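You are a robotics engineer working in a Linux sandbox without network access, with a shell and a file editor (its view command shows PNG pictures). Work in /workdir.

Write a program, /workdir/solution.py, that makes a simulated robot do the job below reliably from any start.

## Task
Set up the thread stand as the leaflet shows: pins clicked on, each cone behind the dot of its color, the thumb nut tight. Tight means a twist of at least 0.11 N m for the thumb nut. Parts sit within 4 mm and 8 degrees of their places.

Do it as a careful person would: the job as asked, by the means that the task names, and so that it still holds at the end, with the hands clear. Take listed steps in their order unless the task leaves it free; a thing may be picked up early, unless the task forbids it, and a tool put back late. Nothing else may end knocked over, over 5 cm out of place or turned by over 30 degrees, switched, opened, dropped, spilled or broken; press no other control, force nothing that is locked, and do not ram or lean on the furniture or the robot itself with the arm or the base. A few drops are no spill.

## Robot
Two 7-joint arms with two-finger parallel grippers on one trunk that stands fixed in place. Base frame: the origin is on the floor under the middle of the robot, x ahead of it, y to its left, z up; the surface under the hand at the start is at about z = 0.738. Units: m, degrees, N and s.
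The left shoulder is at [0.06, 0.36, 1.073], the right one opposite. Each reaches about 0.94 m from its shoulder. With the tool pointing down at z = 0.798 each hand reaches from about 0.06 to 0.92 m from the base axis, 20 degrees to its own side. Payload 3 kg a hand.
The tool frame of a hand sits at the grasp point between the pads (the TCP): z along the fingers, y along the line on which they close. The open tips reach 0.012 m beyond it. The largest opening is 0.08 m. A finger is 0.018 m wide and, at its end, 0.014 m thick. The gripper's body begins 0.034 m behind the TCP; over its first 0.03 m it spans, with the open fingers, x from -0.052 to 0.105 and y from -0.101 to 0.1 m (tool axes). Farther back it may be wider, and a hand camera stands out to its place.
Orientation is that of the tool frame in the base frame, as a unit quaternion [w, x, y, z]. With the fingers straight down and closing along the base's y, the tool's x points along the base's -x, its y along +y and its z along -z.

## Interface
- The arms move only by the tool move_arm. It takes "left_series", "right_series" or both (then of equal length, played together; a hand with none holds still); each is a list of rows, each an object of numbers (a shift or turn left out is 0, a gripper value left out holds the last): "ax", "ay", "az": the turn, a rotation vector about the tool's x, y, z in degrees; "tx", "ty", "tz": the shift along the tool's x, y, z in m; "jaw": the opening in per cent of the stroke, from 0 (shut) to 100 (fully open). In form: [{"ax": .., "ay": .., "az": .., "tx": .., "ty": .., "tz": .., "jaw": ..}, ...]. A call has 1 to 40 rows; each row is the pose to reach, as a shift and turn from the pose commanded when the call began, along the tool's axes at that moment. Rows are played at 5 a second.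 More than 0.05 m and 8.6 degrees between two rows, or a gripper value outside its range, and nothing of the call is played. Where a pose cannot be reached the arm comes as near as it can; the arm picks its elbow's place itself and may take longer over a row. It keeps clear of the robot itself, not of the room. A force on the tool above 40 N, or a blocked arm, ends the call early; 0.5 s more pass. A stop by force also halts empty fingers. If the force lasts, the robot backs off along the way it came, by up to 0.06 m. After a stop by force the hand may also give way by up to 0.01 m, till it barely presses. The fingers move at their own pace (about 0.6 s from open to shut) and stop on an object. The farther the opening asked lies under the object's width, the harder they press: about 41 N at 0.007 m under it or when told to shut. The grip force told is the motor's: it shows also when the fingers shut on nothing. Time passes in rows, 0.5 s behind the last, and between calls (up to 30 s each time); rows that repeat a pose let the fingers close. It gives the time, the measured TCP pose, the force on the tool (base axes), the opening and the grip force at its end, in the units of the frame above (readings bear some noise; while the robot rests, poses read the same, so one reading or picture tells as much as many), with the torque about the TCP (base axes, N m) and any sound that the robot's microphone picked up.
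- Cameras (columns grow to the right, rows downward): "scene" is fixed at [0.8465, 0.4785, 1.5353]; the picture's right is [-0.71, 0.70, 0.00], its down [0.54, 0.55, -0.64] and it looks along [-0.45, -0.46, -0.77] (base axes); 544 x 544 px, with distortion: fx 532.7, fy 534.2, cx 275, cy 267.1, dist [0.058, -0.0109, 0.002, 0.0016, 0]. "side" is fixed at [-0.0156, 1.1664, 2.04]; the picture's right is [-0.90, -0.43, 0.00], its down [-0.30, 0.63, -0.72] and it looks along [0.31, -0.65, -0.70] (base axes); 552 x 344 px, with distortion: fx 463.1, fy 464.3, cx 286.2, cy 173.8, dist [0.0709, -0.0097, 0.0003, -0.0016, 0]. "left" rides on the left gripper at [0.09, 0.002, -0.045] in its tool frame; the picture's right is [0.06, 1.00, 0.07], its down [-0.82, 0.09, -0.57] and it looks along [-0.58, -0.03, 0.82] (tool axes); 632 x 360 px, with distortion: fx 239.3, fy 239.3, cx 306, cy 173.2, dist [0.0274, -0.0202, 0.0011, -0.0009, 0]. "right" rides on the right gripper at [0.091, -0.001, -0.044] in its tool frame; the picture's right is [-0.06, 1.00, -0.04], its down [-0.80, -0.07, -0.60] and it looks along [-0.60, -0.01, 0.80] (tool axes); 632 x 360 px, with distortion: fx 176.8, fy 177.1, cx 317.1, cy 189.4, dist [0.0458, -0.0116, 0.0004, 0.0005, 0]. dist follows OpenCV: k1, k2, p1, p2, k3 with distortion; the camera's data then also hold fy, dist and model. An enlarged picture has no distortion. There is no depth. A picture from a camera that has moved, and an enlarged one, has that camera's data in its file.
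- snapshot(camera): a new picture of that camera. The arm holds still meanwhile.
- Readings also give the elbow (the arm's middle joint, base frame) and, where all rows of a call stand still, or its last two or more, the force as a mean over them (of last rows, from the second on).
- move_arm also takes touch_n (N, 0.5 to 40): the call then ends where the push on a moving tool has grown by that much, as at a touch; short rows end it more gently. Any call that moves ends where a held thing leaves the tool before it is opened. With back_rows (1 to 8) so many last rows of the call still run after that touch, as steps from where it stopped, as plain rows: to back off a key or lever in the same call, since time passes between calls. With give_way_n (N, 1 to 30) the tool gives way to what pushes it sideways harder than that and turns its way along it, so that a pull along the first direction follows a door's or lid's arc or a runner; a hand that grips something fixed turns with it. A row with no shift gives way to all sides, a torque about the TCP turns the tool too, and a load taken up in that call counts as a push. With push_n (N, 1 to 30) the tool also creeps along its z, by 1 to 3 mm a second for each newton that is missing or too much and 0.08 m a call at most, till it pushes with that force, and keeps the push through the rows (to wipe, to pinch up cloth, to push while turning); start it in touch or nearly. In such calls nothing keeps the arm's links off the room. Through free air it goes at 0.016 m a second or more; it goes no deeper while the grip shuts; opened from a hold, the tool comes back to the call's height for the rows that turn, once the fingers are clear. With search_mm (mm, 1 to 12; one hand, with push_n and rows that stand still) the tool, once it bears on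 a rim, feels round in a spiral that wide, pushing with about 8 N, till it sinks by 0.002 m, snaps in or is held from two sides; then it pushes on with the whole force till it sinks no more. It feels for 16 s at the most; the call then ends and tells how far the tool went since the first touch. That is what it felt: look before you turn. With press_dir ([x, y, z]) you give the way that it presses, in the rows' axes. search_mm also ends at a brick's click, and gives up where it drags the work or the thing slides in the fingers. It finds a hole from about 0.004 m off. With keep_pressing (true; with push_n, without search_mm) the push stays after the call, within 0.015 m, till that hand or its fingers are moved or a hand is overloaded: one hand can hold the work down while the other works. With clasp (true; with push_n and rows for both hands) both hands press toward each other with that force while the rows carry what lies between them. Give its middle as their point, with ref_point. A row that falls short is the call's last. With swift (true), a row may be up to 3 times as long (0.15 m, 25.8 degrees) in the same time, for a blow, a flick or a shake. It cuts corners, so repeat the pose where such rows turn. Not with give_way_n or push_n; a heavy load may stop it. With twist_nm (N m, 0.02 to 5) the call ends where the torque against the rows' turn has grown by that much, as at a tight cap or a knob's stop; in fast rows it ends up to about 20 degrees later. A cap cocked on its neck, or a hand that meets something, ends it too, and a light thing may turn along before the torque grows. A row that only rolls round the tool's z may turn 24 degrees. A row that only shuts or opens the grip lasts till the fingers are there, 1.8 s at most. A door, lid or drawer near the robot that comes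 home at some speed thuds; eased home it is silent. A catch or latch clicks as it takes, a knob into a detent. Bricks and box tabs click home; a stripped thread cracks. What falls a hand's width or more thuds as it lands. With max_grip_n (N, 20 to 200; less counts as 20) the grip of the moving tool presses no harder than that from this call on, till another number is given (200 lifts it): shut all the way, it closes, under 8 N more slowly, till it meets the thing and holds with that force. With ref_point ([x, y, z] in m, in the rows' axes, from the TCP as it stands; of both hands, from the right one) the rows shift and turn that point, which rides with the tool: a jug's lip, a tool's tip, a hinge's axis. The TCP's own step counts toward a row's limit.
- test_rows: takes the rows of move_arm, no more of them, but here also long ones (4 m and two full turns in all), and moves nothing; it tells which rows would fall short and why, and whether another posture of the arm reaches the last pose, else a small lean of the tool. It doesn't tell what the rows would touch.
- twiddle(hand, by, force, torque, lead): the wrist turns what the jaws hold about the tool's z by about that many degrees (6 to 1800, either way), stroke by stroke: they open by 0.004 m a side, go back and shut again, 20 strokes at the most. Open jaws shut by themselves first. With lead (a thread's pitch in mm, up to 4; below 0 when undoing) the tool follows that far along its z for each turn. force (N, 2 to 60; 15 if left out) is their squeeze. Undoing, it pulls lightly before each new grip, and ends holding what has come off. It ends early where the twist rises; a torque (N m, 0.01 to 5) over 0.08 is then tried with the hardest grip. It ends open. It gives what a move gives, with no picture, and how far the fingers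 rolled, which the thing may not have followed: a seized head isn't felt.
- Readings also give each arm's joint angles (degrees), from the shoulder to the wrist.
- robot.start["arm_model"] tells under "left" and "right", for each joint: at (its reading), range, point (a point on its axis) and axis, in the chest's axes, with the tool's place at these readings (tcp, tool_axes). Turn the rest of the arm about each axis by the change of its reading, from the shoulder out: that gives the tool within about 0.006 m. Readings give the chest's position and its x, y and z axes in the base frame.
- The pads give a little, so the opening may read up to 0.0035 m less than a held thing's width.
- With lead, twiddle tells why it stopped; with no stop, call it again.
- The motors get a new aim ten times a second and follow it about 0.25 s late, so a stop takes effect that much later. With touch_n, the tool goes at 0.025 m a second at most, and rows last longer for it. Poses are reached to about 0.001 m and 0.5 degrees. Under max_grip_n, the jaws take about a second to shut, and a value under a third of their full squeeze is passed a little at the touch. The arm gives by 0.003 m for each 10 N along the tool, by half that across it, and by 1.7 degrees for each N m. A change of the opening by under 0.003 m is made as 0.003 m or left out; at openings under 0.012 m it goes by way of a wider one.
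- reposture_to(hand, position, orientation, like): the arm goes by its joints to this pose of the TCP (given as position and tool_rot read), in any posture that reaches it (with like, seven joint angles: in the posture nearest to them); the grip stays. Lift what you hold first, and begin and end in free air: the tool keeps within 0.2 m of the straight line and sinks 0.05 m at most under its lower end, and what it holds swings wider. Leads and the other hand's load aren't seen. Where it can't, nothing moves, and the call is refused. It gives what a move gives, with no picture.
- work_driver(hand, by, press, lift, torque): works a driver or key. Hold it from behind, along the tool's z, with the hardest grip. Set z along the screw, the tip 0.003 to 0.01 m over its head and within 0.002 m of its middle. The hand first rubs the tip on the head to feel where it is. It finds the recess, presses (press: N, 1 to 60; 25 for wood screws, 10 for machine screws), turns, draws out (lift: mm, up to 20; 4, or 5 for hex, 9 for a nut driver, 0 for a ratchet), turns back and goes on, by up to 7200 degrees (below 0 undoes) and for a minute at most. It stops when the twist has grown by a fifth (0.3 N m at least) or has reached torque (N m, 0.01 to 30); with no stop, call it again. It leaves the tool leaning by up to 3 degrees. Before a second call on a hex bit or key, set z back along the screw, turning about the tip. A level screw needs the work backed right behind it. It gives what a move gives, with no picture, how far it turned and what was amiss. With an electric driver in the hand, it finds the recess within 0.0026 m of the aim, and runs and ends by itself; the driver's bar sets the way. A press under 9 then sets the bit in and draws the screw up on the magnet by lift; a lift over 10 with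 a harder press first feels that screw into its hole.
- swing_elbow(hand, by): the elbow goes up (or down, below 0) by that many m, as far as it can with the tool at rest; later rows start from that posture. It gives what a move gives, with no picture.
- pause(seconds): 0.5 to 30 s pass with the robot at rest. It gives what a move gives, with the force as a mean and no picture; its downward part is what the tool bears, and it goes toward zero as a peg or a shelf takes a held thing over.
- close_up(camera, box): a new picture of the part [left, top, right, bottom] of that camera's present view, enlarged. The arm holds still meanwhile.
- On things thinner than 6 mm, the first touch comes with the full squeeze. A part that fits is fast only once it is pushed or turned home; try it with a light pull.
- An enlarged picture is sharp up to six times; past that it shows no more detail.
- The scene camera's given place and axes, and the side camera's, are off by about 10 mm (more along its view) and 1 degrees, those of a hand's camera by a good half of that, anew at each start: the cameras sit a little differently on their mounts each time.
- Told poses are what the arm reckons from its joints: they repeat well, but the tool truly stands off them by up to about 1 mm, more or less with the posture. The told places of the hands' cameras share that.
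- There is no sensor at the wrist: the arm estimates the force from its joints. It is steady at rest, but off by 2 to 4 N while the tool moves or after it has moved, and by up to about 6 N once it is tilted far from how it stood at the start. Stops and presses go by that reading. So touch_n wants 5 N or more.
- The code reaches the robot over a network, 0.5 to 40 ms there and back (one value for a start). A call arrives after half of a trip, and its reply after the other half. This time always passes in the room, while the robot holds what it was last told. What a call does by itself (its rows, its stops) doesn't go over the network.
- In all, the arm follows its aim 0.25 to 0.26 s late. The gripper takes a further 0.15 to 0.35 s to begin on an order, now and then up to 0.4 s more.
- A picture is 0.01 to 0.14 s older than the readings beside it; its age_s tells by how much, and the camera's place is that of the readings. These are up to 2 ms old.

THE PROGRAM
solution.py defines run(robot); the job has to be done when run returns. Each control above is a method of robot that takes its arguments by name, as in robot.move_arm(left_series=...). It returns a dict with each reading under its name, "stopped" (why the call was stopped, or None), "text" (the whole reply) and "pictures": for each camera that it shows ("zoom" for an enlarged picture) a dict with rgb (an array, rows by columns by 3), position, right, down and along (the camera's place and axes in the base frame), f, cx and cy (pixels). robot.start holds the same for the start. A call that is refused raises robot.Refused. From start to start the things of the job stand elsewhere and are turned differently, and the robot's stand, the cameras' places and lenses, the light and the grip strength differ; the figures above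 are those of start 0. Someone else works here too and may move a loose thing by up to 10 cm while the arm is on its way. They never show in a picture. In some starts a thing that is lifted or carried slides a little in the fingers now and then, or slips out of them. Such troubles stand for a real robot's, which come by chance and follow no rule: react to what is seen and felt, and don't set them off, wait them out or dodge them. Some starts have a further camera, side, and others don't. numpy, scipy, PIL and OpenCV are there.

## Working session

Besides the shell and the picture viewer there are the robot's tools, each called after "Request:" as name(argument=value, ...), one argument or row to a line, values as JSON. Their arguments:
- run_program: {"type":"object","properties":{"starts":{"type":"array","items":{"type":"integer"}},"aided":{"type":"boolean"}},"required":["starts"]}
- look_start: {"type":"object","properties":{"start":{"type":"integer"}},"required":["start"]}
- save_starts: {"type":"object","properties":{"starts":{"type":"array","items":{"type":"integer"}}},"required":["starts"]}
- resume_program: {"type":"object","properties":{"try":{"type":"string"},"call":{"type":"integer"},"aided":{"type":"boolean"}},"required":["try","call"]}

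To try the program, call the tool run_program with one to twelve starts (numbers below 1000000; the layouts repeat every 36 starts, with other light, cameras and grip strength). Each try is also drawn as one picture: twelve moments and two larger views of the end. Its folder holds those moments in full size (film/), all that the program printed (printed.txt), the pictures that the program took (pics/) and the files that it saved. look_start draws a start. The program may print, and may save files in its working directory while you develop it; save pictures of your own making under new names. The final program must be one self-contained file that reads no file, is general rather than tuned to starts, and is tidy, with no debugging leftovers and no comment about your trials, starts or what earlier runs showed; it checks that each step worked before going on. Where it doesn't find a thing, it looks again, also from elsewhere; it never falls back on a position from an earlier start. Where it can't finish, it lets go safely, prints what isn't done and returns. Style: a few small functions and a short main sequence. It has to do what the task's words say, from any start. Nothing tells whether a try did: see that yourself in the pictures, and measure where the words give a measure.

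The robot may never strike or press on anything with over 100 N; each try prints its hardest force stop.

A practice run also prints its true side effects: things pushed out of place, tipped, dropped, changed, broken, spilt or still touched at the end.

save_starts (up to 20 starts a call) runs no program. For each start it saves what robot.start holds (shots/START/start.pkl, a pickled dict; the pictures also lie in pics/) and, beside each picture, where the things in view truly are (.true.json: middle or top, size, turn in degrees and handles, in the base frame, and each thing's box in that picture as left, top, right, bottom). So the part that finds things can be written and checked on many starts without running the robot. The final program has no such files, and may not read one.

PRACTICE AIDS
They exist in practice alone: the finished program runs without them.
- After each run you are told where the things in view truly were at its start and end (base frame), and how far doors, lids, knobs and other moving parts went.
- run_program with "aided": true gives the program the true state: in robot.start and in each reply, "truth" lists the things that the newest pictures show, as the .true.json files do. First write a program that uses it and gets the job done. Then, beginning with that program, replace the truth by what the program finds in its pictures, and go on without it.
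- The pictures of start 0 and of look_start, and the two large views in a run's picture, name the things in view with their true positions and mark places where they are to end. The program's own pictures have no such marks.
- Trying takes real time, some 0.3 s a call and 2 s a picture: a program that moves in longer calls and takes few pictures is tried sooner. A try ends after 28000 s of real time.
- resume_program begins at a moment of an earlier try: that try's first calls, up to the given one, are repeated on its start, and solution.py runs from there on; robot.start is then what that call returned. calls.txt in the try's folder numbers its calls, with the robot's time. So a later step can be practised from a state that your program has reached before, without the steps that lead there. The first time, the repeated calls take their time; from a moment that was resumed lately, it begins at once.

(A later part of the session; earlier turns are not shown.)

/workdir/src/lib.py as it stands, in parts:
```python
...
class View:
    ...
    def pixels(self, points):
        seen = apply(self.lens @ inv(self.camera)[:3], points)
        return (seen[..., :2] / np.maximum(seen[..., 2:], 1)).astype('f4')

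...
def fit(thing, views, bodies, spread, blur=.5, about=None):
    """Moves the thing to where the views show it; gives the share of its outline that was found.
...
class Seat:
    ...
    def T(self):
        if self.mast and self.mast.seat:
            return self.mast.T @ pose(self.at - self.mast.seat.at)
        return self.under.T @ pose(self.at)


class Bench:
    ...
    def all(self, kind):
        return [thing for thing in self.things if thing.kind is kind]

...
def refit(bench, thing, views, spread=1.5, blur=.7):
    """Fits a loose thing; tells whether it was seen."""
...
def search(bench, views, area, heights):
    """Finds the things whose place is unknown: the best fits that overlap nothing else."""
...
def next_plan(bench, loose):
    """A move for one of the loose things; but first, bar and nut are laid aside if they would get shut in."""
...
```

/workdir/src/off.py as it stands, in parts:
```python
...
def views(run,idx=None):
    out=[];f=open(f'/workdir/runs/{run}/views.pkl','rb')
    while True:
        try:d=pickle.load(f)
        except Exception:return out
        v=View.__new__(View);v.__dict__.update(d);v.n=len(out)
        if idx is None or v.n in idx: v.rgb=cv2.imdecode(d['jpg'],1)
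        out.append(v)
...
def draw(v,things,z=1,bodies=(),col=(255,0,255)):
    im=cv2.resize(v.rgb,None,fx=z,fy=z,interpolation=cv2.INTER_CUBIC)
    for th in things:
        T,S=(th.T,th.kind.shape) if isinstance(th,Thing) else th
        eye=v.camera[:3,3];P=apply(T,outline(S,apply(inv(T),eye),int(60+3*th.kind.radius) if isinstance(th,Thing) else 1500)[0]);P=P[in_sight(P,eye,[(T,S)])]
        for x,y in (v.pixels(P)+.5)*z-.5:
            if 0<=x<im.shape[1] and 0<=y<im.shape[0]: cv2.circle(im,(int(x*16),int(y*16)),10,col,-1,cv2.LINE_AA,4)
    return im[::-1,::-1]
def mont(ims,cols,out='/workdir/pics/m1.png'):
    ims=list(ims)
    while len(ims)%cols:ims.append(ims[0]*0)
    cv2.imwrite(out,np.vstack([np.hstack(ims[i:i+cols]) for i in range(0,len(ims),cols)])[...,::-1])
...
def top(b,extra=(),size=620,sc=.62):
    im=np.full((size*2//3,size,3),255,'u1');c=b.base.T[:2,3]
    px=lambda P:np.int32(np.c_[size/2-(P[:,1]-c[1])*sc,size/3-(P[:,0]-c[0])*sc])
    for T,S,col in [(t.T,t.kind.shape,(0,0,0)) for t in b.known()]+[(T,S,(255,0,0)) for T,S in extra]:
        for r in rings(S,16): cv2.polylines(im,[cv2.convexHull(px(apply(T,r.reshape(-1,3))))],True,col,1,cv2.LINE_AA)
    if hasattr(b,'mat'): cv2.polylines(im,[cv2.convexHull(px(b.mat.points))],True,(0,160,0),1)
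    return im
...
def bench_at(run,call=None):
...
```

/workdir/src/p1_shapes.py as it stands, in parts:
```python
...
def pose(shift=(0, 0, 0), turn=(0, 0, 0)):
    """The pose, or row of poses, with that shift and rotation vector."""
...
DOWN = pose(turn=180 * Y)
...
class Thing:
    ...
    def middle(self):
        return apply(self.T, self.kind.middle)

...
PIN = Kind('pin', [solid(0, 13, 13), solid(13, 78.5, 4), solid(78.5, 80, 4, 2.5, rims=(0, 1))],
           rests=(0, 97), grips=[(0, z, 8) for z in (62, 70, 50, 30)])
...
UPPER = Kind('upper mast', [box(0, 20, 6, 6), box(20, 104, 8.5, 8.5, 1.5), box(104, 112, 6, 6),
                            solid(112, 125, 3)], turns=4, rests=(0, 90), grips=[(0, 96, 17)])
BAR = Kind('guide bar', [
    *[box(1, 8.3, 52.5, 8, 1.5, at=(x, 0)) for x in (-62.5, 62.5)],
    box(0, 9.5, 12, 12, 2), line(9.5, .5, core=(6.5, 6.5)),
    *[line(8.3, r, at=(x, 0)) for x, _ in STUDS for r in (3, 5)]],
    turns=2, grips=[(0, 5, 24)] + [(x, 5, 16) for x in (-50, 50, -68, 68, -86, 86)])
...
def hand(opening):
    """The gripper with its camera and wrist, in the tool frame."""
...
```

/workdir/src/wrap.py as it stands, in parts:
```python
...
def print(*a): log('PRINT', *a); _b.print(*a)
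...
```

Request:
run_program(
  starts=[1,2,4,9,11,12],
  aided=true,
)

```text
start 1: the program ran to its end; ended at 1155 s after 728 calls; force stops 0; side effects: none; picture: runs/014_start1/film.png
truly, at the start (base frame, m): thread stand base middle [0.443, 0.07, 0.763], turned -80.0 degrees; cone holder middle [0.511, -0.112, 0.762], turned 28.0 degrees; red thread cone middle [0.322, 0.344, 0.781], turned -137.0 degrees; cone holder middle [0.324, -0.273, 0.762], turned 88.0 degrees; blue thread cone middle [0.444, 0.325, 0.781], turned 139.0 degrees; cone holder middle [0.29, -0.088, 0.762], turned -91.0 degrees; yellow thread cone middle [0.39, 0.27, 0.781], turned -20.0 degrees; cone holder middle [0.377, -0.274, 0.762], turned 124.0 degrees; black thread cone middle [0.382, 0.401, 0.781], turned 86.0 degrees; lower mast middle [0.568, -0.213, 0.799], turned 14.0 degrees; upper mast middle [0.561, -0.134, 0.807], turned -175.0 degrees; thread guide bar middle [0.545, 0.102, 0.756], turned -72.0 degrees; spool pin middle [0.292, 0.267, 0.752], turned 140.0 degrees; spool pin middle [0.316, 0.088, 0.783], turned 131.0 degrees; spool pin middle [0.277, 0.038, 0.783], turned -128.0 degrees; spool pin middle [0.294, -0.014, 0.783], turned -156.0 degrees
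truly, at the end (base frame, m): thread stand base middle [0.443, 0.069, 0.763], turned -80.0 degrees; cone holder middle [0.431, 0.033, 0.793], turned -33.0 degrees; red thread cone middle [0.408, 0.163, 0.817], turned 118.0 degrees; cone holder middle [0.408, 0.164, 0.793], turned -2.0 degrees; blue thread cone middle [0.418, 0.099, 0.816], turned 125.0 degrees; cone holder middle [0.441, -0.031, 0.793], turned -70.0 degrees; yellow thread cone middle [0.431, 0.034, 0.817], turned -5.0 degrees; cone holder middle [0.419, 0.099, 0.793], turned 168.0 degrees; black thread cone middle [0.44, -0.032, 0.817], turned 26.0 degrees; lower mast middle [0.486, 0.077, 0.818], turned -79.0 degrees; upper mast middle [0.486, 0.076, 0.916], turned -169.0 degrees; thread guide bar middle [0.486, 0.076, 0.963], turned 98.0 degrees; spool pin middle [0.408, 0.164, 0.801], turned 6.0 degrees; spool pin middle [0.419, 0.099, 0.801], turned 130.0 degrees; spool pin middle [0.442, -0.032, 0.801], turned -126.0 degrees; spool pin middle [0.431, 0.034, 0.801], turned -154.0 degrees
the guide bar is not where it was put; looking again
the holder has been moved; looking again

start 2: the program ran to its end; ended at 1019 s after 748 calls; force stops 0; side effects: thread bar is still touched; picture: runs/014_start2/film.png
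truly, at the start (base frame, m): thread stand base middle [0.691, 0.023, 0.776], turned -134.0 degrees; cone holder middle [0.422, -0.183, 0.775], turned 60.0 degrees; red thread cone middle [0.877, 0.234, 0.795], turned -69.0 degrees; cone holder middle [0.599, -0.342, 0.775], turned -32.0 degrees; blue thread cone middle [0.842, 0.315, 0.795], turned 55.0 degrees; cone holder middle [0.533, -0.294, 0.775], turned -84.0 degrees; yellow thread cone middle [0.884, 0.164, 0.795], turned 66.0 degrees; cone holder middle [0.46, -0.134, 0.775], turned 61.0 degrees; black thread cone middle [0.792, 0.189, 0.795], turned 11.0 degrees; lower mast middle [0.6, -0.293, 0.812], turned -136.0 degrees; upper mast middle [0.649, -0.23, 0.82], turned 52.0 degrees; thread guide bar middle [0.773, -0.036, 0.767], turned 42.0 degrees; spool pin middle [0.659, 0.182, 0.765], turned 173.0 degrees; spool pin middle [0.593, 0.106, 0.796], turned 91.0 degrees; spool pin middle [0.576, 0.042, 0.796], turned -102.0 degrees; spool pin middle [0.493, -0.033, 0.765], turned 152.0 degrees
truly, at the end (base frame, m): thread stand base middle [0.691, 0.023, 0.776], turned -134.0 degrees; cone holder middle [0.701, 0.059, 0.806], turned -59.0 degrees; red thread cone middle [0.746, 0.106, 0.83], turned -10.0 degrees; cone holder middle [0.746, 0.106, 0.807], turned -107.0 degrees; blue thread cone middle [0.7, 0.058, 0.83], turned -50.0 degrees; cone holder middle [0.656, 0.012, 0.806], turned 52.0 degrees; yellow thread cone middle [0.656, 0.012, 0.83], turned -24.0 degrees; cone holder middle [0.609, -0.036, 0.806], turned -59.0 degrees; black thread cone middle [0.609, -0.037, 0.83], turned -4.0 degrees; lower mast middle [0.723, -0.008, 0.831], turned -45.0 degrees; upper mast middle [0.724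, -0.008, 0.929], turned 135.0 degrees; thread guide bar middle [0.724, -0.009, 1.017], turned 46.0 degrees; spool pin middle [0.747, 0.106, 0.815], turned 150.0 degrees; spool pin middle [0.656, 0.011, 0.814], turned 178.0 degrees; spool pin middle [0.61, -0.037, 0.814], turned -10.0 degrees; spool pin middle [0.701, 0.059, 0.814], turned -58.0 degrees
the left hand was stopped on its way; looking again
the mast has been moved; looking again
the mast has been moved; looking again
the mast has been moved; looking again
t(robot))
         ~~~~^^^^^^^^^^^^^^^
  File "solution.py", line 1177, in run
    mount(bench, kind)
    ~~~~~^^^^^^^^^^^^^
  File "solution.py", line 1134, in mount
    log(halt())
        ~~~~^^
  File "solution.py", line 1212, in halt
    if _halts[0] > HALTS: raise SystemError('too many troubles')
                          ^^^^^^^^^^^^^^^^^^^^^^^^^^^^^^^^^^^^^^
SystemError: too many troubles

start 4: the program ran to its end; ended at 1010 s after 609 calls; force stops 1, the hardest at 40 N; side effects: none; picture: runs/014_start4/film.png
truly, at the start (base frame, m): thread stand base middle [0.707, 0.031, 0.76], turned -130.0 degrees; cone holder middle [0.481, -0.251, 0.759], turned -20.0 degrees; red thread cone middle [0.939, 0.212, 0.779], turned 21.0 degrees; cone holder middle [0.473, -0.171, 0.759], turned 161.0 degrees; blue thread cone middle [0.902, 0.147, 0.779], turned -16.0 degrees; cone holder middle [0.543, -0.097, 0.759], turned -59.0 degrees; yellow thread cone middle [0.845, 0.296, 0.779], turned -114.0 degrees; cone holder middle [0.673, -0.273, 0.756], turned 24.0 degrees; black thread cone middle [0.822, 0.219, 0.779], turned 64.0 degrees; lower mast middle [0.577, -0.288, 0.796], turned 139.0 degrees; upper mast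 middle [0.633, -0.231, 0.804], turned 55.0 degrees; thread guide bar middle [0.801, -0.097, 0.75], turned 32.0 degrees; spool pin middle [0.716, 0.196, 0.749], turned 41.0 degrees; spool pin middle [0.659, 0.138, 0.749], turned 22.0 degrees; spool pin middle [0.606, 0.09, 0.749], turned -82.0 degrees; spool pin middle [0.546, 0.034, 0.749], turned 171.0 degrees
truly, at the end (base frame, m): thread stand base middle [0.707, 0.031, 0.76], turned -130.0 degrees; cone holder middle [0.715, 0.069, 0.79], turned -163.0 degrees; red thread cone middle [0.756, 0.118, 0.814], turned -69.0 degrees; cone holder middle [0.672, 0.018, 0.79], turned 12.0 degrees; blue thread cone middle [0.714, 0.068, 0.814], turned -105.0 degrees; cone holder middle [0.629, -0.032, 0.79], turned 151.0 degrees; yellow thread cone middle [0.671, 0.017, 0.814], turned -114.0 degrees; cone holder middle [0.757, 0.118, 0.79], turned -81.0 degrees; black thread cone middle [0.629, -0.032, 0.814], turned -61.0 degrees; lower mast middle [0.74, 0.003, 0.815], turned 140.0 degrees; upper mast middle [0.74, 0.003, 0.913], turned -40.0 degrees; thread guide bar middle [0.74, 0.003, 0.96], turned 48.0 degrees; spool pin middle [0.757, 0.118, 0.799], turned 96.0 degrees; spool pin middle [0.672, 0.018, 0.798], turned 124.0 degrees; spool pin middle [0.715, 0.068, 0.798], turned 125.0 degrees; spool pin middle [0.629, -0.033, 0.798], turned -101.0 degrees

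start 9: the program ran to its end; ended at 865 s after 702 calls; force stops 0; side effects: thread knob is still touched; picture: runs/014_start9/film.png
truly, at the start (base frame, m): thread stand base middle [0.481, 0.533, 0.759], turned -89.0 degrees; cone holder middle [0.368, 0.186, 0.755], turned 149.0 degrees; red thread cone middle [0.433, 0.764, 0.777], turned 48.0 degrees; cone holder middle [0.447, 0.331, 0.758], turned 97.0 degrees; blue thread cone middle [0.561, 0.748, 0.777], turned 35.0 degrees; cone holder middle [0.405, 0.297, 0.758], turned 39.0 degrees; yellow thread cone middle [0.509, 0.861, 0.777], turned -175.0 degrees; cone holder middle [0.64, 0.199, 0.756], turned -16.0 degrees; black thread cone middle [0.368, 0.839, 0.777], turned 77.0 degrees; lower mast middle [0.615, 0.335, 0.795], turned -88.0 degrees; upper mast middle [0.618, 0.256, 0.803], turned -79.0 degrees; thread guide bar middle [0.624, 0.528, 0.752], turned -77.0 degrees; spool pin middle [0.363, 0.676, 0.748], turned 4.0 degrees; spool pin middle [0.362, 0.602, 0.748], turned 137.0 degrees; spool pin middle [0.356, 0.495, 0.748], turned -48.0 degrees; spool pin middle [0.36, 0.425, 0.779], turned -95.0 degrees
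truly, at the end (base frame, m): thread stand base middle [0.482, 0.533, 0.759], turned -89.0 degrees; cone holder middle [0.465, 0.434, 0.789], turned -118.0 degrees; red thread cone middle [0.462, 0.633, 0.812], turned -132.0 degrees; cone holder middle [0.462, 0.632, 0.789], turned 131.0 degrees; blue thread cone middle [0.464, 0.564, 0.813], turned 140.0 degrees; cone holder middle [0.463, 0.565, 0.789], turned 53.0 degrees; yellow thread cone middle [0.465, 0.498, 0.813], turned -85.0 degrees; cone holder middle [0.464, 0.499, 0.789], turned -48.0 degrees; black thread cone middle [0.464, 0.435, 0.813], turned -118.0 degrees; lower mast middle [0.525, 0.533, 0.814], turned 91.0 degrees; upper mast middle [0.525, 0.533, 0.912], turned -1.0 degrees; thread guide bar middle [0.525, 0.533, 0.959], turned 89.0 degrees; spool pin middle [0.464, 0.499, 0.797], turned 2.0 degrees; spool pin middle [0.465, 0.433, 0.797], turned -14.0 degrees; spool pin middle [0.464, 0.565, 0.797], turned 16.0 degrees; spool pin middle [0.463, 0.631, 0.797], turned -81.0 degrees
the mast has been moved; looking again
the mast has been moved; looking again
the mast has been moved; looking again
the mast has been moved; looking again
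t(robot))
         ~~~~^^^^^^^^^^^^^^^
  File "solution.py", line 1177, in run
    mount(bench, kind)
    ~~~~~^^^^^^^^^^^^^
  File "solution.py", line 1134, in mount
    log(halt())
        ~~~~^^
  File "solution.py", line 1212, in halt
    if _halts[0] > HALTS: raise SystemError('too many troubles')
                          ^^^^^^^^^^^^^^^^^^^^^^^^^^^^^^^^^^^^^^
SystemError: too many troubles

start 11: the program ran to its end; ended at 1042 s after 816 calls; force stops 0; side effects: thread bar is still touched; picture: runs/014_start11/film.png
truly, at the start (base frame, m): thread stand base middle [0.576, -0.025, 0.774], turned 92.0 degrees; cone holder middle [0.451, -0.204, 0.773], turned -172.0 degrees; red thread cone middle [0.587, 0.27, 0.792], turned -145.0 degrees; cone holder middle [0.427, -0.26, 0.773], turned -65.0 degrees; blue thread cone middle [0.529, 0.378, 0.792], turned -2.0 degrees; cone holder middle [0.588, -0.261, 0.773], turned 8.0 degrees; yellow thread cone middle [0.656, 0.282, 0.792], turned -99.0 degrees; cone holder middle [0.501, -0.198, 0.773], turned -28.0 degrees; black thread cone middle [0.614, 0.355, 0.792], turned -13.0 degrees; lower mast middle [0.692, -0.246, 0.81], turned -174.0 degrees; upper mast middle [0.697, -0.166, 0.818], turned 86.0 degrees; thread guide bar middle [0.722, 0.042, 0.767], turned 81.0 degrees; spool pin middle [0.463, 0.223, 0.763], turned 133.0 degrees; spool pin middle [0.475, 0.142, 0.763], turned -30.0 degrees; spool pin middle [0.458, 0.066, 0.763], turned -12.0 degrees; spool pin middle [0.446, -0.097, 0.763], turned 4.0 degrees
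truly, at the end (base frame, m): thread stand base middle [0.575, -0.025, 0.774], turned 92.0 degrees; cone holder middle [0.597, -0.124, 0.804], turned -171.0 degrees; red thread cone middle [0.597, -0.123, 0.828], turned -160.0 degrees; cone holder middle [0.589, 0.074, 0.804], turned -142.0 degrees; blue thread cone middle [0.594, -0.058, 0.828], turned -31.0 degrees; cone holder middle [0.592, 0.008, 0.804], turned -21.0 degrees; yellow thread cone middle [0.592, 0.008, 0.828], turned -99.0 degrees; cone holder middle [0.594, -0.058, 0.804], turned 59.0 degrees; black thread cone middle [0.59, 0.074, 0.828], turned -13.0 degrees; lower mast middle [0.531, -0.027, 0.829], turned -88.0 degrees; upper mast middle [0.531, -0.027, 0.927], turned -178.0 degrees; thread guide bar middle [0.531, -0.026, 1.019], turned 93.0 degrees; spool pin middle [0.589, 0.074, 0.812], turned 77.0 degrees; spool pin middle [0.595, -0.058, 0.812], turned 46.0 degrees; spool pin middle [0.598, -0.124, 0.812], turned -119.0 degrees; spool pin middle [0.592, 0.008, 0.812], turned 18.0 degrees
the cone has been moved; looking again
the mast has been moved; looking again
the mast has been moved; looking again
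the mast has been moved; looking again
t(robot))
         ~~~~^^^^^^^^^^^^^^^
  File "solution.py", line 1177, in run
    mount(bench, kind)
    ~~~~~^^^^^^^^^^^^^
  File "solution.py", line 1134, in mount
    log(halt())
        ~~~~^^
  File "solution.py", line 1212, in halt
    if _halts[0] > HALTS: raise SystemError('too many troubles')
                          ^^^^^^^^^^^^^^^^^^^^^^^^^^^^^^^^^^^^^^
SystemError: too many troubles

start 12: the program ran to its end; ended at 1135 s after 949 calls; force stops 0; side effects: thread bar is still touched; picture: runs/014_start12/film.png
truly, at the start (base frame, m): thread stand base middle [0.723, -0.045, 0.777], turned -103.0 degrees; cone holder middle [0.64, -0.23, 0.776], turned 29.0 degrees; red thread cone middle [0.661, 0.186, 0.795], turned 97.0 degrees; cone holder middle [0.538, -0.197, 0.776], turned 7.0 degrees; blue thread cone middle [0.795, 0.137, 0.795], turned 84.0 degrees; cone holder middle [0.599, -0.335, 0.776], turned -16.0 degrees; yellow thread cone middle [0.676, 0.252, 0.795], turned 16.0 degrees; cone holder middle [0.809, -0.399, 0.776], turned 167.0 degrees; black thread cone middle [0.74, 0.229, 0.795], turned 35.0 degrees; lower mast middle [0.82, -0.276, 0.813], turned 6.0 degrees; upper mast middle [0.814, -0.356, 0.82], turned 86.0 degrees; thread guide bar middle [0.832, -0.033, 0.768], turned 67.0 degrees; spool pin middle [0.611, 0.11, 0.766], turned -47.0 degrees; spool pin middle [0.609, 0.014, 0.766], turned -87.0 degrees; spool pin middle [0.59, -0.082, 0.766], turned 126.0 degrees; spool pin middle [0.594, -0.184, 0.766], turned -155.0 degrees
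truly, at the end (base frame, m): thread stand base middle [0.723, -0.045, 0.777], turned -103.0 degrees; cone holder middle [0.64, -0.23, 0.776], turned 29.0 degrees; red thread cone middle [0.661, 0.186, 0.795], turned 97.0 degrees; cone holder middle [0.538, -0.197, 0.776], turned 7.0 degrees; blue thread cone middle [0.795, 0.137, 0.795], turned 84.0 degrees; cone holder middle [0.599, -0.335, 0.776], turned -16.0 degrees; yellow thread cone middle [0.676, 0.252, 0.795], turned 16.0 degrees; cone holder middle [0.809, -0.399, 0.776], turned 167.0 degrees; black thread cone middle [0.74, 0.229, 0.795], turned 35.0 degrees; lower mast middle [0.82, -0.276, 0.813], turned 6.0 degrees; upper mast middle [0.814, -0.356, 0.82], turned 86.0 degrees; thread guide bar middle [0.766, -0.053, 1.022], turned 77.0 degrees; spool pin middle [0.611, 0.11, 0.766], turned -47.0 degrees; spool pin middle [0.609, 0.014, 0.766], turned -87.0 degrees; spool pin middle [0.59, -0.082, 0.766], turned 126.0 degrees; spool pin middle [0.594, -0.184, 0.766], turned -155.0 degrees
the guide bar does not go on; looking again
the mast has been moved; looking again
the mast has been moved; looking again
the mast has been moved; looking again
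t(robot))
         ~~~~^^^^^^^^^^^^^^^
  File "solution.py", line 1177, in run
    mount(bench, kind)
    ~~~~~^^^^^^^^^^^^^
  File "solution.py", line 1134, in mount
    log(halt())
        ~~~~^^
  File "solution.py", line 1212, in halt
    if _halts[0] > HALTS: raise SystemError('too many troubles')
                          ^^^^^^^^^^^^^^^^^^^^^^^^^^^^^^^^^^^^^^
SystemError: too many troubles
```

```bash
cd /workdir/runs; for s in 1 2 9 11 12; do echo "== $s"; grep -v "survey\|None$" 014_start$s/log.txt | grep -B3 -m2 "PRINT" | cut -c1-200; done; echo == 4; grep -B3 -A3 "40 N\|above" 014_start4/log.txt | cut -c1-200 | head -12
```

```text
== 1
[187|c147|v72] lower [0.7 0.5 0.7] [-0.4 -2. -0.4]
[188|c148|v72] lower [ 0.3 -0.6 1.2] [-0.1 -0.8 2.8]
[192|c151|v73] sits 0.26 [ 0.4 -1.4 -0.6] [0.6 0. 0.1]
[192|c151|v73] PRINT the guide bar is not where it was put; looking again
--
[451|c352|v140] PLAN holder [290. -90. 764.] left lean -0 grip [ 0. 0. 32.] open 33 cost 5 -> [ 99 -18 13]
[457|c355|v140] joints [ 20. 11. 42. 136. -12. 36. -70.] [ 0. 0. -0. -0. 0. 0. -0.]
[458|c358|v142] sight 0.07 [-2. 1. 1.5] [-0. 0. -0.1] over floor 4.0
[458|c358|v142] PRINT the holder has been moved; looking again
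== 2
[564|c398|v138] lower [-0.1 0.1 -0.1] [-0.7 -0.8 2.9]
[568|c401|v139] grip [((0.77), ([-0. , 0.3, -1. ]), ([-0.2, -1.9, 0. ])), ((0.82), ([ 1.4, 0.4, -1.4]), ([-0. , -3.5, 0. ]))] 38.1
[572|c403|v139] move_arm STOP stopped in row 15 (left hand): the held thing left the tool; the commanded pose is now the measured one ['heard: thud']
[572|c403|v139] PRINT the left hand was stopped on its way; looking again
--
[828|c589|v208] lower [ 0.2 0.2 -0.5] [ 0.1 -0.6 1.1]
[831|c592|v209] grip [((0.66), ([-0.2, -0.1, 0.1]), ([ 0. , -0.3, -0. ])), ((0.68), ([-0.6, -0.1, 0.3]), ([ 0. , -0.4, -0. ]))] 15.0
[836|c594|v209] joints [ 26. 29. 1. 74. -0. 78. -19.] [ 10. -1. -14. 0. 7. -0. -4.]
[838|c597|v211] PRINT the mast has been moved; looking again
== 9
[654|c489|v173] lower [0.2 0.3 0.2] [0.4 0.2 2.1]
[657|c492|v174] grip [((0.65), ([ 0.3, -0.2, 0.9]), ([-0. , -0.2, 0.1])), ((0.67), ([-0.9, -0.1, 1.7]), ([-0. , 0.6, 0.1]))] 22.1
[665|c495|v174] joints [-32. -0. 2. 117. 26. 81. 50.] [-21. 0. 21. 0. 0. 0. -0.]
[667|c498|v176] PRINT the mast has been moved; looking again
[713|c554|v208] base 0.37 [482.6 532.9 755.9] [ -0. -0. -89.4]
[713|c554|v208] PLAN guide bar [ 449. 875. 1063.] left lean 30 grip [ 0.4 0.4 17.2] open 31 cost 4 -> [ 0. 44. 196.5]
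[722|c556|v208] joints [-34. -0. 4. 117. 26. 81. 51.] [-23. -0. 23. 0. 0. 0. -0.]
[724|c559|v210] PRINT the mast has been moved; looking again
== 11
[602|c444|v150] swung [-143. 41. 158. 119. -15. 99. 17.]
[606|c446|v150] joints [ 15. 18. -8. 115. 4. 47. -23.] [ 10. 0. -11. 0. 5. 0. -3.]
[607|c449|v152] sight 0.2 [-0.1 1.9 -1.3] [ 0. -0. -0.] over floor -2.0
[607|c449|v152] PRINT the cone has been moved; looking again
--
[886|c662|v228] lower [ 0.9 0.3 -0.8] [ 0.4 -1.4 1.8]
[888|c665|v229] grip [((0.62), ([0.1, 1. , 1. ]), ([-0.1, 0.4, 0.2])), ((0.62), ([-0.2, 1.1, 1.3]), ([-0.1, 0.3, 0.3]))] 15.4
[892|c667|v229] joints [ 42. 3. -7. 111. 0. 65. -53.] [ 23. -0. -23. 0. 1. 0. -1.]
[894|c670|v231] PRINT the mast has been moved; looking again
== 12
[228|c177|v80] lower [1.1 0.8 2.7] [-0.6 0. 4. ]
[229|c178|v80] move_arm STOP stopped in row 3 (right hand): the force on the tool changed by as much as was asked; the commanded pose now lies on the row's line, as far along as the tool go
[229|c178|v80] lower [1.8 0.6 7.4] [-0.7 1.3 0.4]
[230|c179|v80] PRINT the guide bar does not go on; looking again
--
[523|c430|v224] elbow left [-35. -40. 21. 120. 14. 99. -17.] [ -43. 251. 1363.] [ -60. 391. 1375.] [ 400. 361. 1293.]
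[524|c431|v224] swung [-28. -39. 18. 120. 11. 98. -13.]
[529|c433|v224] joints [ 10. 47. 26. 48. -14. 84. -49.] [ -8. 2. 17. -0. -13. 1. 4.]
[531|c436|v226] PRINT the mast has been moved; looking again
== 4
[258|c191|v80] PLAN pin [519. 59. 747.] left lean -60 grip [-10.9 -0.1 67.9] open 19 cost 10 -> [-33 -18 0]
[262|c194|v80] joints [ 28. 13. 8. 138. -98. 27. -50.] [ 14. -1. -14. -0. 1. -3. 1.]
[263|c197|v82] sight 0.69 [ 0.2 0. -0.3] [-0. -0.2 0. ] over floor -4.6
[266|c198|v82] move_arm STOP stopped in row 13 (left hand): the force on the tool passed its limit at 40 N (the readings are from after the stop); the commanded pose is now the measured one
[266|c198|v82] lower [ 0.2 -0.6 3.4] [-1.9 -0.9 0.4]
[270|c201|v83] grip [((0.73), ([0.4, 0.3, 0.3]), ([ 0.3, -0.5, -0.5])), ((0.74), ([0.4, 0.4, 0.3]), ([ 0.4, -0.6, -0.8]))] 6.7
[270|c202|v83] short left hand would fall short: row 10, 11, 12, 13, 14 (row 10: joint 5, 7 at its end (1 is at the shoulder); short by 0.015 m and 15.0 degrees; another posture of the arm reaches the
```

```bash
cd /workdir/src; grep -h "PLAN\|grip\|sight\|sits" ../runs/014_start12/log.txt | head -5 | cut -c1-190; grep -h "PLAN gui\|PLAN thu\| mast [0-9]" ../runs/014_start{1,2,4,9,11}/log.txt | cut -c1-130 | head -30; cat > t1.py <<'E'
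from off import *
ims=[]
def last(run,call): return max(c for c in [int(re.search(r'_(\d+).pkl',f)[1]) for f in glob.glob(f'../runs/{run}/scene_*')] if c<=call)
for run,call,idx in(('014_start2',597,[209,210]),('014_start9',498,[175]),('014_start1',151,[72]),('014_start12',178,[79,70])):
    b=bench_at(run,last(run,call));V=views(run,idx)
    ims+=[draw(V[i],b.all(UPPER)) for i in idx]
mont(ims,2)
E
python t1.py
```

```text
[154|c139|v70] PLAN guide bar [833. -33. 768.] right lean -15 grip [ 0.3 0. 11.3] open 35 cost 20 -> ('spot', ([ 818., -168., 757.]))
[200|c150|v72] sight 0.68 [0.1 0.2 0.1] [ 0.1 -0.3 0. ] over floor 1.6
[207|c154|v73] grip [((0.57), ([0.2, 0.6, 0.1]), ([-0.1, -0.3, -0. ])), ((0.58), ([-4.6, 0.6, 1.3]), ([-0.1, -0.2, 0. ]))] 22.599999999999998
[211|c160|v76] grip [((0.53), ([ 0.2, 0. , -0. ]), ([0. , 0.1, 0.1])), ((0.57), ([-4.9, 0. , 1.1]), ([-0.1, 0. , 0.1]))] 22.599999999999998
[215|c164|v77] grip [((0.58), ([ 0.1, 0. , -0.2]), ([-0. , -1.4, -0.1])), ((0.61), ([-3.8, 0. , 0.5]), ([-0.1, -1.5, -0.2]))] 22.599999999999998
[131|c128|v66] PLAN guide bar [545. 101. 756.] left lean -0 grip [-50. -0.1 13.4] open 27 cost 14 -> ('spot', ([366., -67., 744.])
[859|c650|v242] mast 0.73 [-1.6 0.3 -0.1] [-0.2 -0.1 -0.5]
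[866|c656|v244] PLAN guide bar [370. -70. 750.] right lean -0 grip [50.1 -0. 13. ] open 27 cost 6 -> [ 0. 44. 196.5]
[883|c671|v249] mast 0.47 [ 0.5 0. -0.2] [-0.5 0. -0.3]
[890|c677|v251] PLAN thumb nut [ 466. -222. 754.] right lean -0 grip [-0. 0. 15.] open 38 cost 5 -> [ 0 44 208]
[910|c692|v256] mast 0.68 [-0.4 0.8 0.5] [ 0.1 -0. -1. ]
[147|c135|v66] PLAN guide bar [773. -36. 767.] right lean -0 grip [-49.7 0.1 12.2] open 27 cost 14 -> ('spot', ([ 653., -162., 756
[808|c575|v204] mast 0.64 [ 0.3 0.7 -0.5] [-0.2 -0. -0.4]
[816|c581|v206] PLAN guide bar [ 654. -162. 761.] right lean -0 grip [-50. -0. 13.5] open 27 cost 5 -> [ 0. 44. 196.5]
[909|c662|v243] PLAN guide bar [ 451. -360. 1285.] right lean 0 grip [-50.5 -0. 13.1] open 24 cost 1 -> [ 0. 44. 196.5]
[1001|c739|v277] PLAN guide bar [ 451. -360. 1285.] right lean 0 grip [-50.5 -0. 13.1] open 24 cost 1 -> [ 0. 44. 196.5]
[744|c536|v183] mast 0.72 [ 0.2 0. -0.3] [-0.2 0.1 -0.1]
[751|c542|v185] PLAN guide bar [800. -97. 751.] right lean -15 grip [-86.1 -0. 7.6] open 27 cost 12 -> [ 0. 44. 196.5]
[768|c557|v190] mast 0.52 [ 0.3 -0.4 0.1] [0. 0. 0.]
[776|c563|v192] PLAN thumb nut [ 565. -213. 748.] right lean -0 grip [-0. 0. 15.] open 38 cost 4 -> [ 0 44 208]
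[796|c578|v197] mast 0.43 [-0.2 0.3 0.4] [-0.2 -0.1 -0.6]
[86|c91|v50] PLAN thumb nut [531. 277. 746.] left lean -0 grip [ 0. -0. 15.] open 38 cost 7 -> ('spot', ([546., 194., 738.]))
[633|c475|v169] mast 0.56 [-0.1 0. -0.6] [-0.3 0. -0.9]
[640|c481|v171] PLAN guide bar [626. 528. 751.] left lean 30 grip [-0. -0. 16.4] open 35 cost 8 -> [ 0. 44. 196.5]
[713|c554|v208] PLAN guide bar [ 449. 875. 1063.] left lean 30 grip [ 0.4 0.4 17.2] open 31 cost 4 -> [ 0. 44. 196.5]
[770|c615|v242] PLAN guide bar [ 449. 875. 1062.] left lean 30 grip [ 0.4 0.4 17.2] open 31 cost 4 -> [ 0. 44. 196.5]
[781|c620|v244] mast 0.71 [-0.1 -0.3 -0.1] [-0.2 0. -1.9]
[788|c626|v246] PLAN thumb nut [546. 191. 741.] left lean -0 grip [ 0. -0. 15.] open 38 cost 4 -> [ 0 44 208]
[855|c697|v283] PLAN thumb nut [ 448. 873. 1069.] left lean 3 grip [ 0.5 -0.5 15.3] open 36 cost 3 -> [ 0 44 208]
[154|c139|v66] PLAN thumb nut [ 627. -207. 762.] right lean -0 grip [-0. 0. 15.] open 38 cost 7 -> ('spot', ([435., -11., 754.]))
[862|c646|v224] mast 0.77 [0.6 1.2 0.1] [ 0.1 0.1 -0.3]
[869|c652|v226] PLAN guide bar [722. 43. 767.] left lean -0 grip [50. 0.1 13.8] open 27 cost 6 -> [ 0. 44. 196.5]
[958|c738|v263] PLAN guide bar [ 466. 147. 1039.] left lean -0 grip [50.3 0.3 14. ] open 24 cost 1 -> [ 0. 44. 196.5]
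[1032|c811|v297] PLAN guide bar [ 468. 146. 1038.] left lean -0 grip [50.3 0.3 14. ] open 24 cost 1 -> [ 0. 44. 196.5]
```

View /workdir/pics/m1.png

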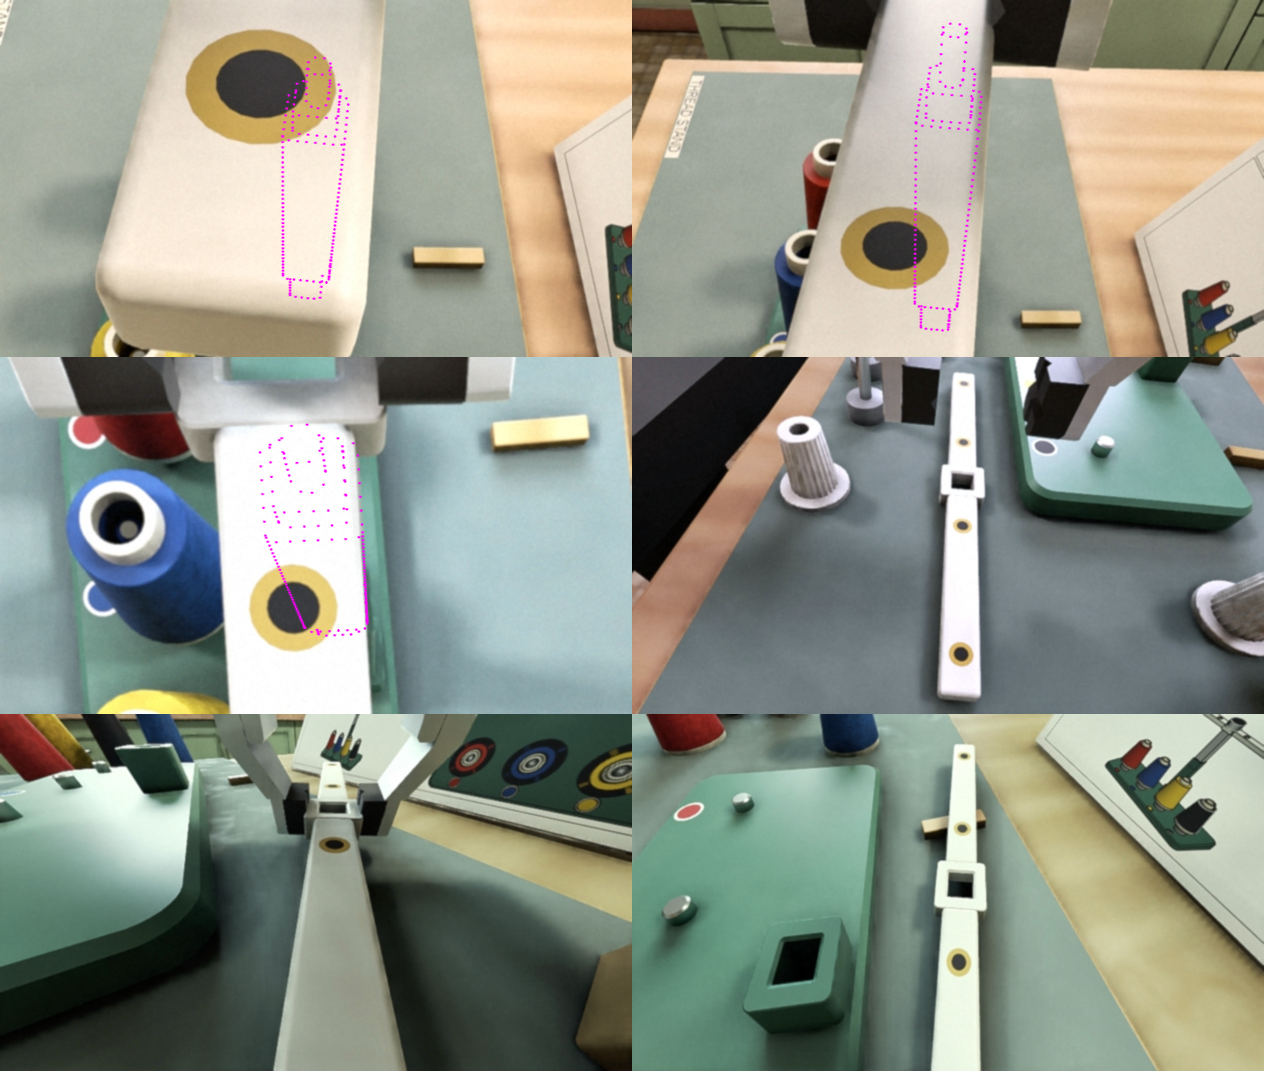

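```bash
cd /workdir/src; sed -n 3,12p ../runs/014_start1/log.txt | grep "grip\|sight" | cut -c1-170; sed -n 4,22p ../runs/014_start12/log.txt | grep -v grip | cut -c1-140;  cat > t1.py <<'E'
from off import *
b=bench_at('014_start12',139);p=next_plan(b,b.all(PIN))
im=top(b,[(p.seat.T,BAR.shape),(p.seat.T@p.spin@p.grip,hand(p.opening))],632,.9)[:357]
ims=[im]
for run,i,g in(('014_start2',208,pose([-50,0,13.5])@DOWN),('014_start12',72,p.grip)):
    v=views(run,[i])[i];T=v.own_hand[0];t=Thing(BAR,T@inv(g));print(fit(t,[v],[],(1,1,1,1,1.5,.5),.4,T));ims.append(draw(v,[t]))
b=bench_at('014_start2',581);v=views('014_start2',[207])[207];t=b.all(BAR)[0];refit(b,t,[v]);x,y=v.pixels(t.middle[None])[0]*3;D=draw(v,[t],3)[::-1,::-1].copy()
ims.append(cv2.getRectSubPix(D,(632,357),(float(x),float(y)))[::-1,::-1])
mont([cv2.resize(np.ascontiguousarray(i),(632,357)) for i in ims],2)
E
python t1.py
```

```text
[131|c128|v66] PLAN guide bar [545. 101. 756.] left lean -0 grip [-50. -0.1 13.4] open 27 cost 14 -> ('spot', ([366., -67., 744.]))
[168|c134|v68] sight 0.64 [0.4 2.2 0.9] [-0.2 0.5 0.2] over floor 9.2
[174|c138|v69] grip [((0.62), ([0.3, 0.5, 0.4]), ([ 0.1, -0. , -0.1])), ((0.64), ([0.2, 0.5, 0.7]), ([ 0.3, -0.1, -0.1]))] 15.100000000000001
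[59|c49|v22] swung [-20. -38. 13. 120. 8. 97. -9.]
[104|c84|v38] elbow left [-37. -40. 23. 119. 15. 99. -17.] [ -38. 246. 1363.] [ -57. 390. 1376.] [ 401. 361. 1293.]
[105|c85|v38] swung [ -7. -36. 4. 120. 3. 97. -3.]
[154|c139|v70] base 0.66 [722.7 -44.2 774.6] [ -0. 0. -102.5]
[154|c139|v70] survey [('base', 0.0), ('leaflet', 0.75), ('block', 0.0), ('block', 0.0), ('pin', 0.63), ('holder', 0.65), ('cone', 0.74), ('
[192|c143|v70] elbow left [-14. -37. 9. 120. 6. 97. -6.] [ -58. 317. 1375.] [ -59. 390. 1376.] [ 400. 360. 1294.]
[193|c144|v70] swung [-14. -37. 9. 120. 6. 97. -6.]
[199|c147|v70] joints [ 12. 66. 19. 46. -5. 58. -46.] [ -5. 1. 11. -0. -12. 0. 4.]
[200|c150|v72] sight 0.68 [0.1 0.2 0.1] [ 0.1 -0.3 0. ] over floor 1.6
[204|c151|v72] lower [-0.6 -0.2 -0.5] [-1.1 1.2 0.6]
[209|c156|v73] joints [ 2. 52. 16. 76. -5. 42. -34.] [ -8. 1. 11. -0. -12. -0. 6.]
[213|c161|v76] lower [ 0.6 -0.2 2.2] [-0.3 0.9 3.3]
[214|c162|v76] move_arm STOP stopped in row 3 (right hand): the force on the tool changed by as much as was asked; the commanded pose now li
[214|c162|v76] lower [1.1 0.2 7.1] [-0.3 2. -0.9]
[217|c165|v77] lower [ 1.2 -0.3 2.3] [-1.6 0.3 5.1]
0.6713955605919895
0.5658444050953058
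```

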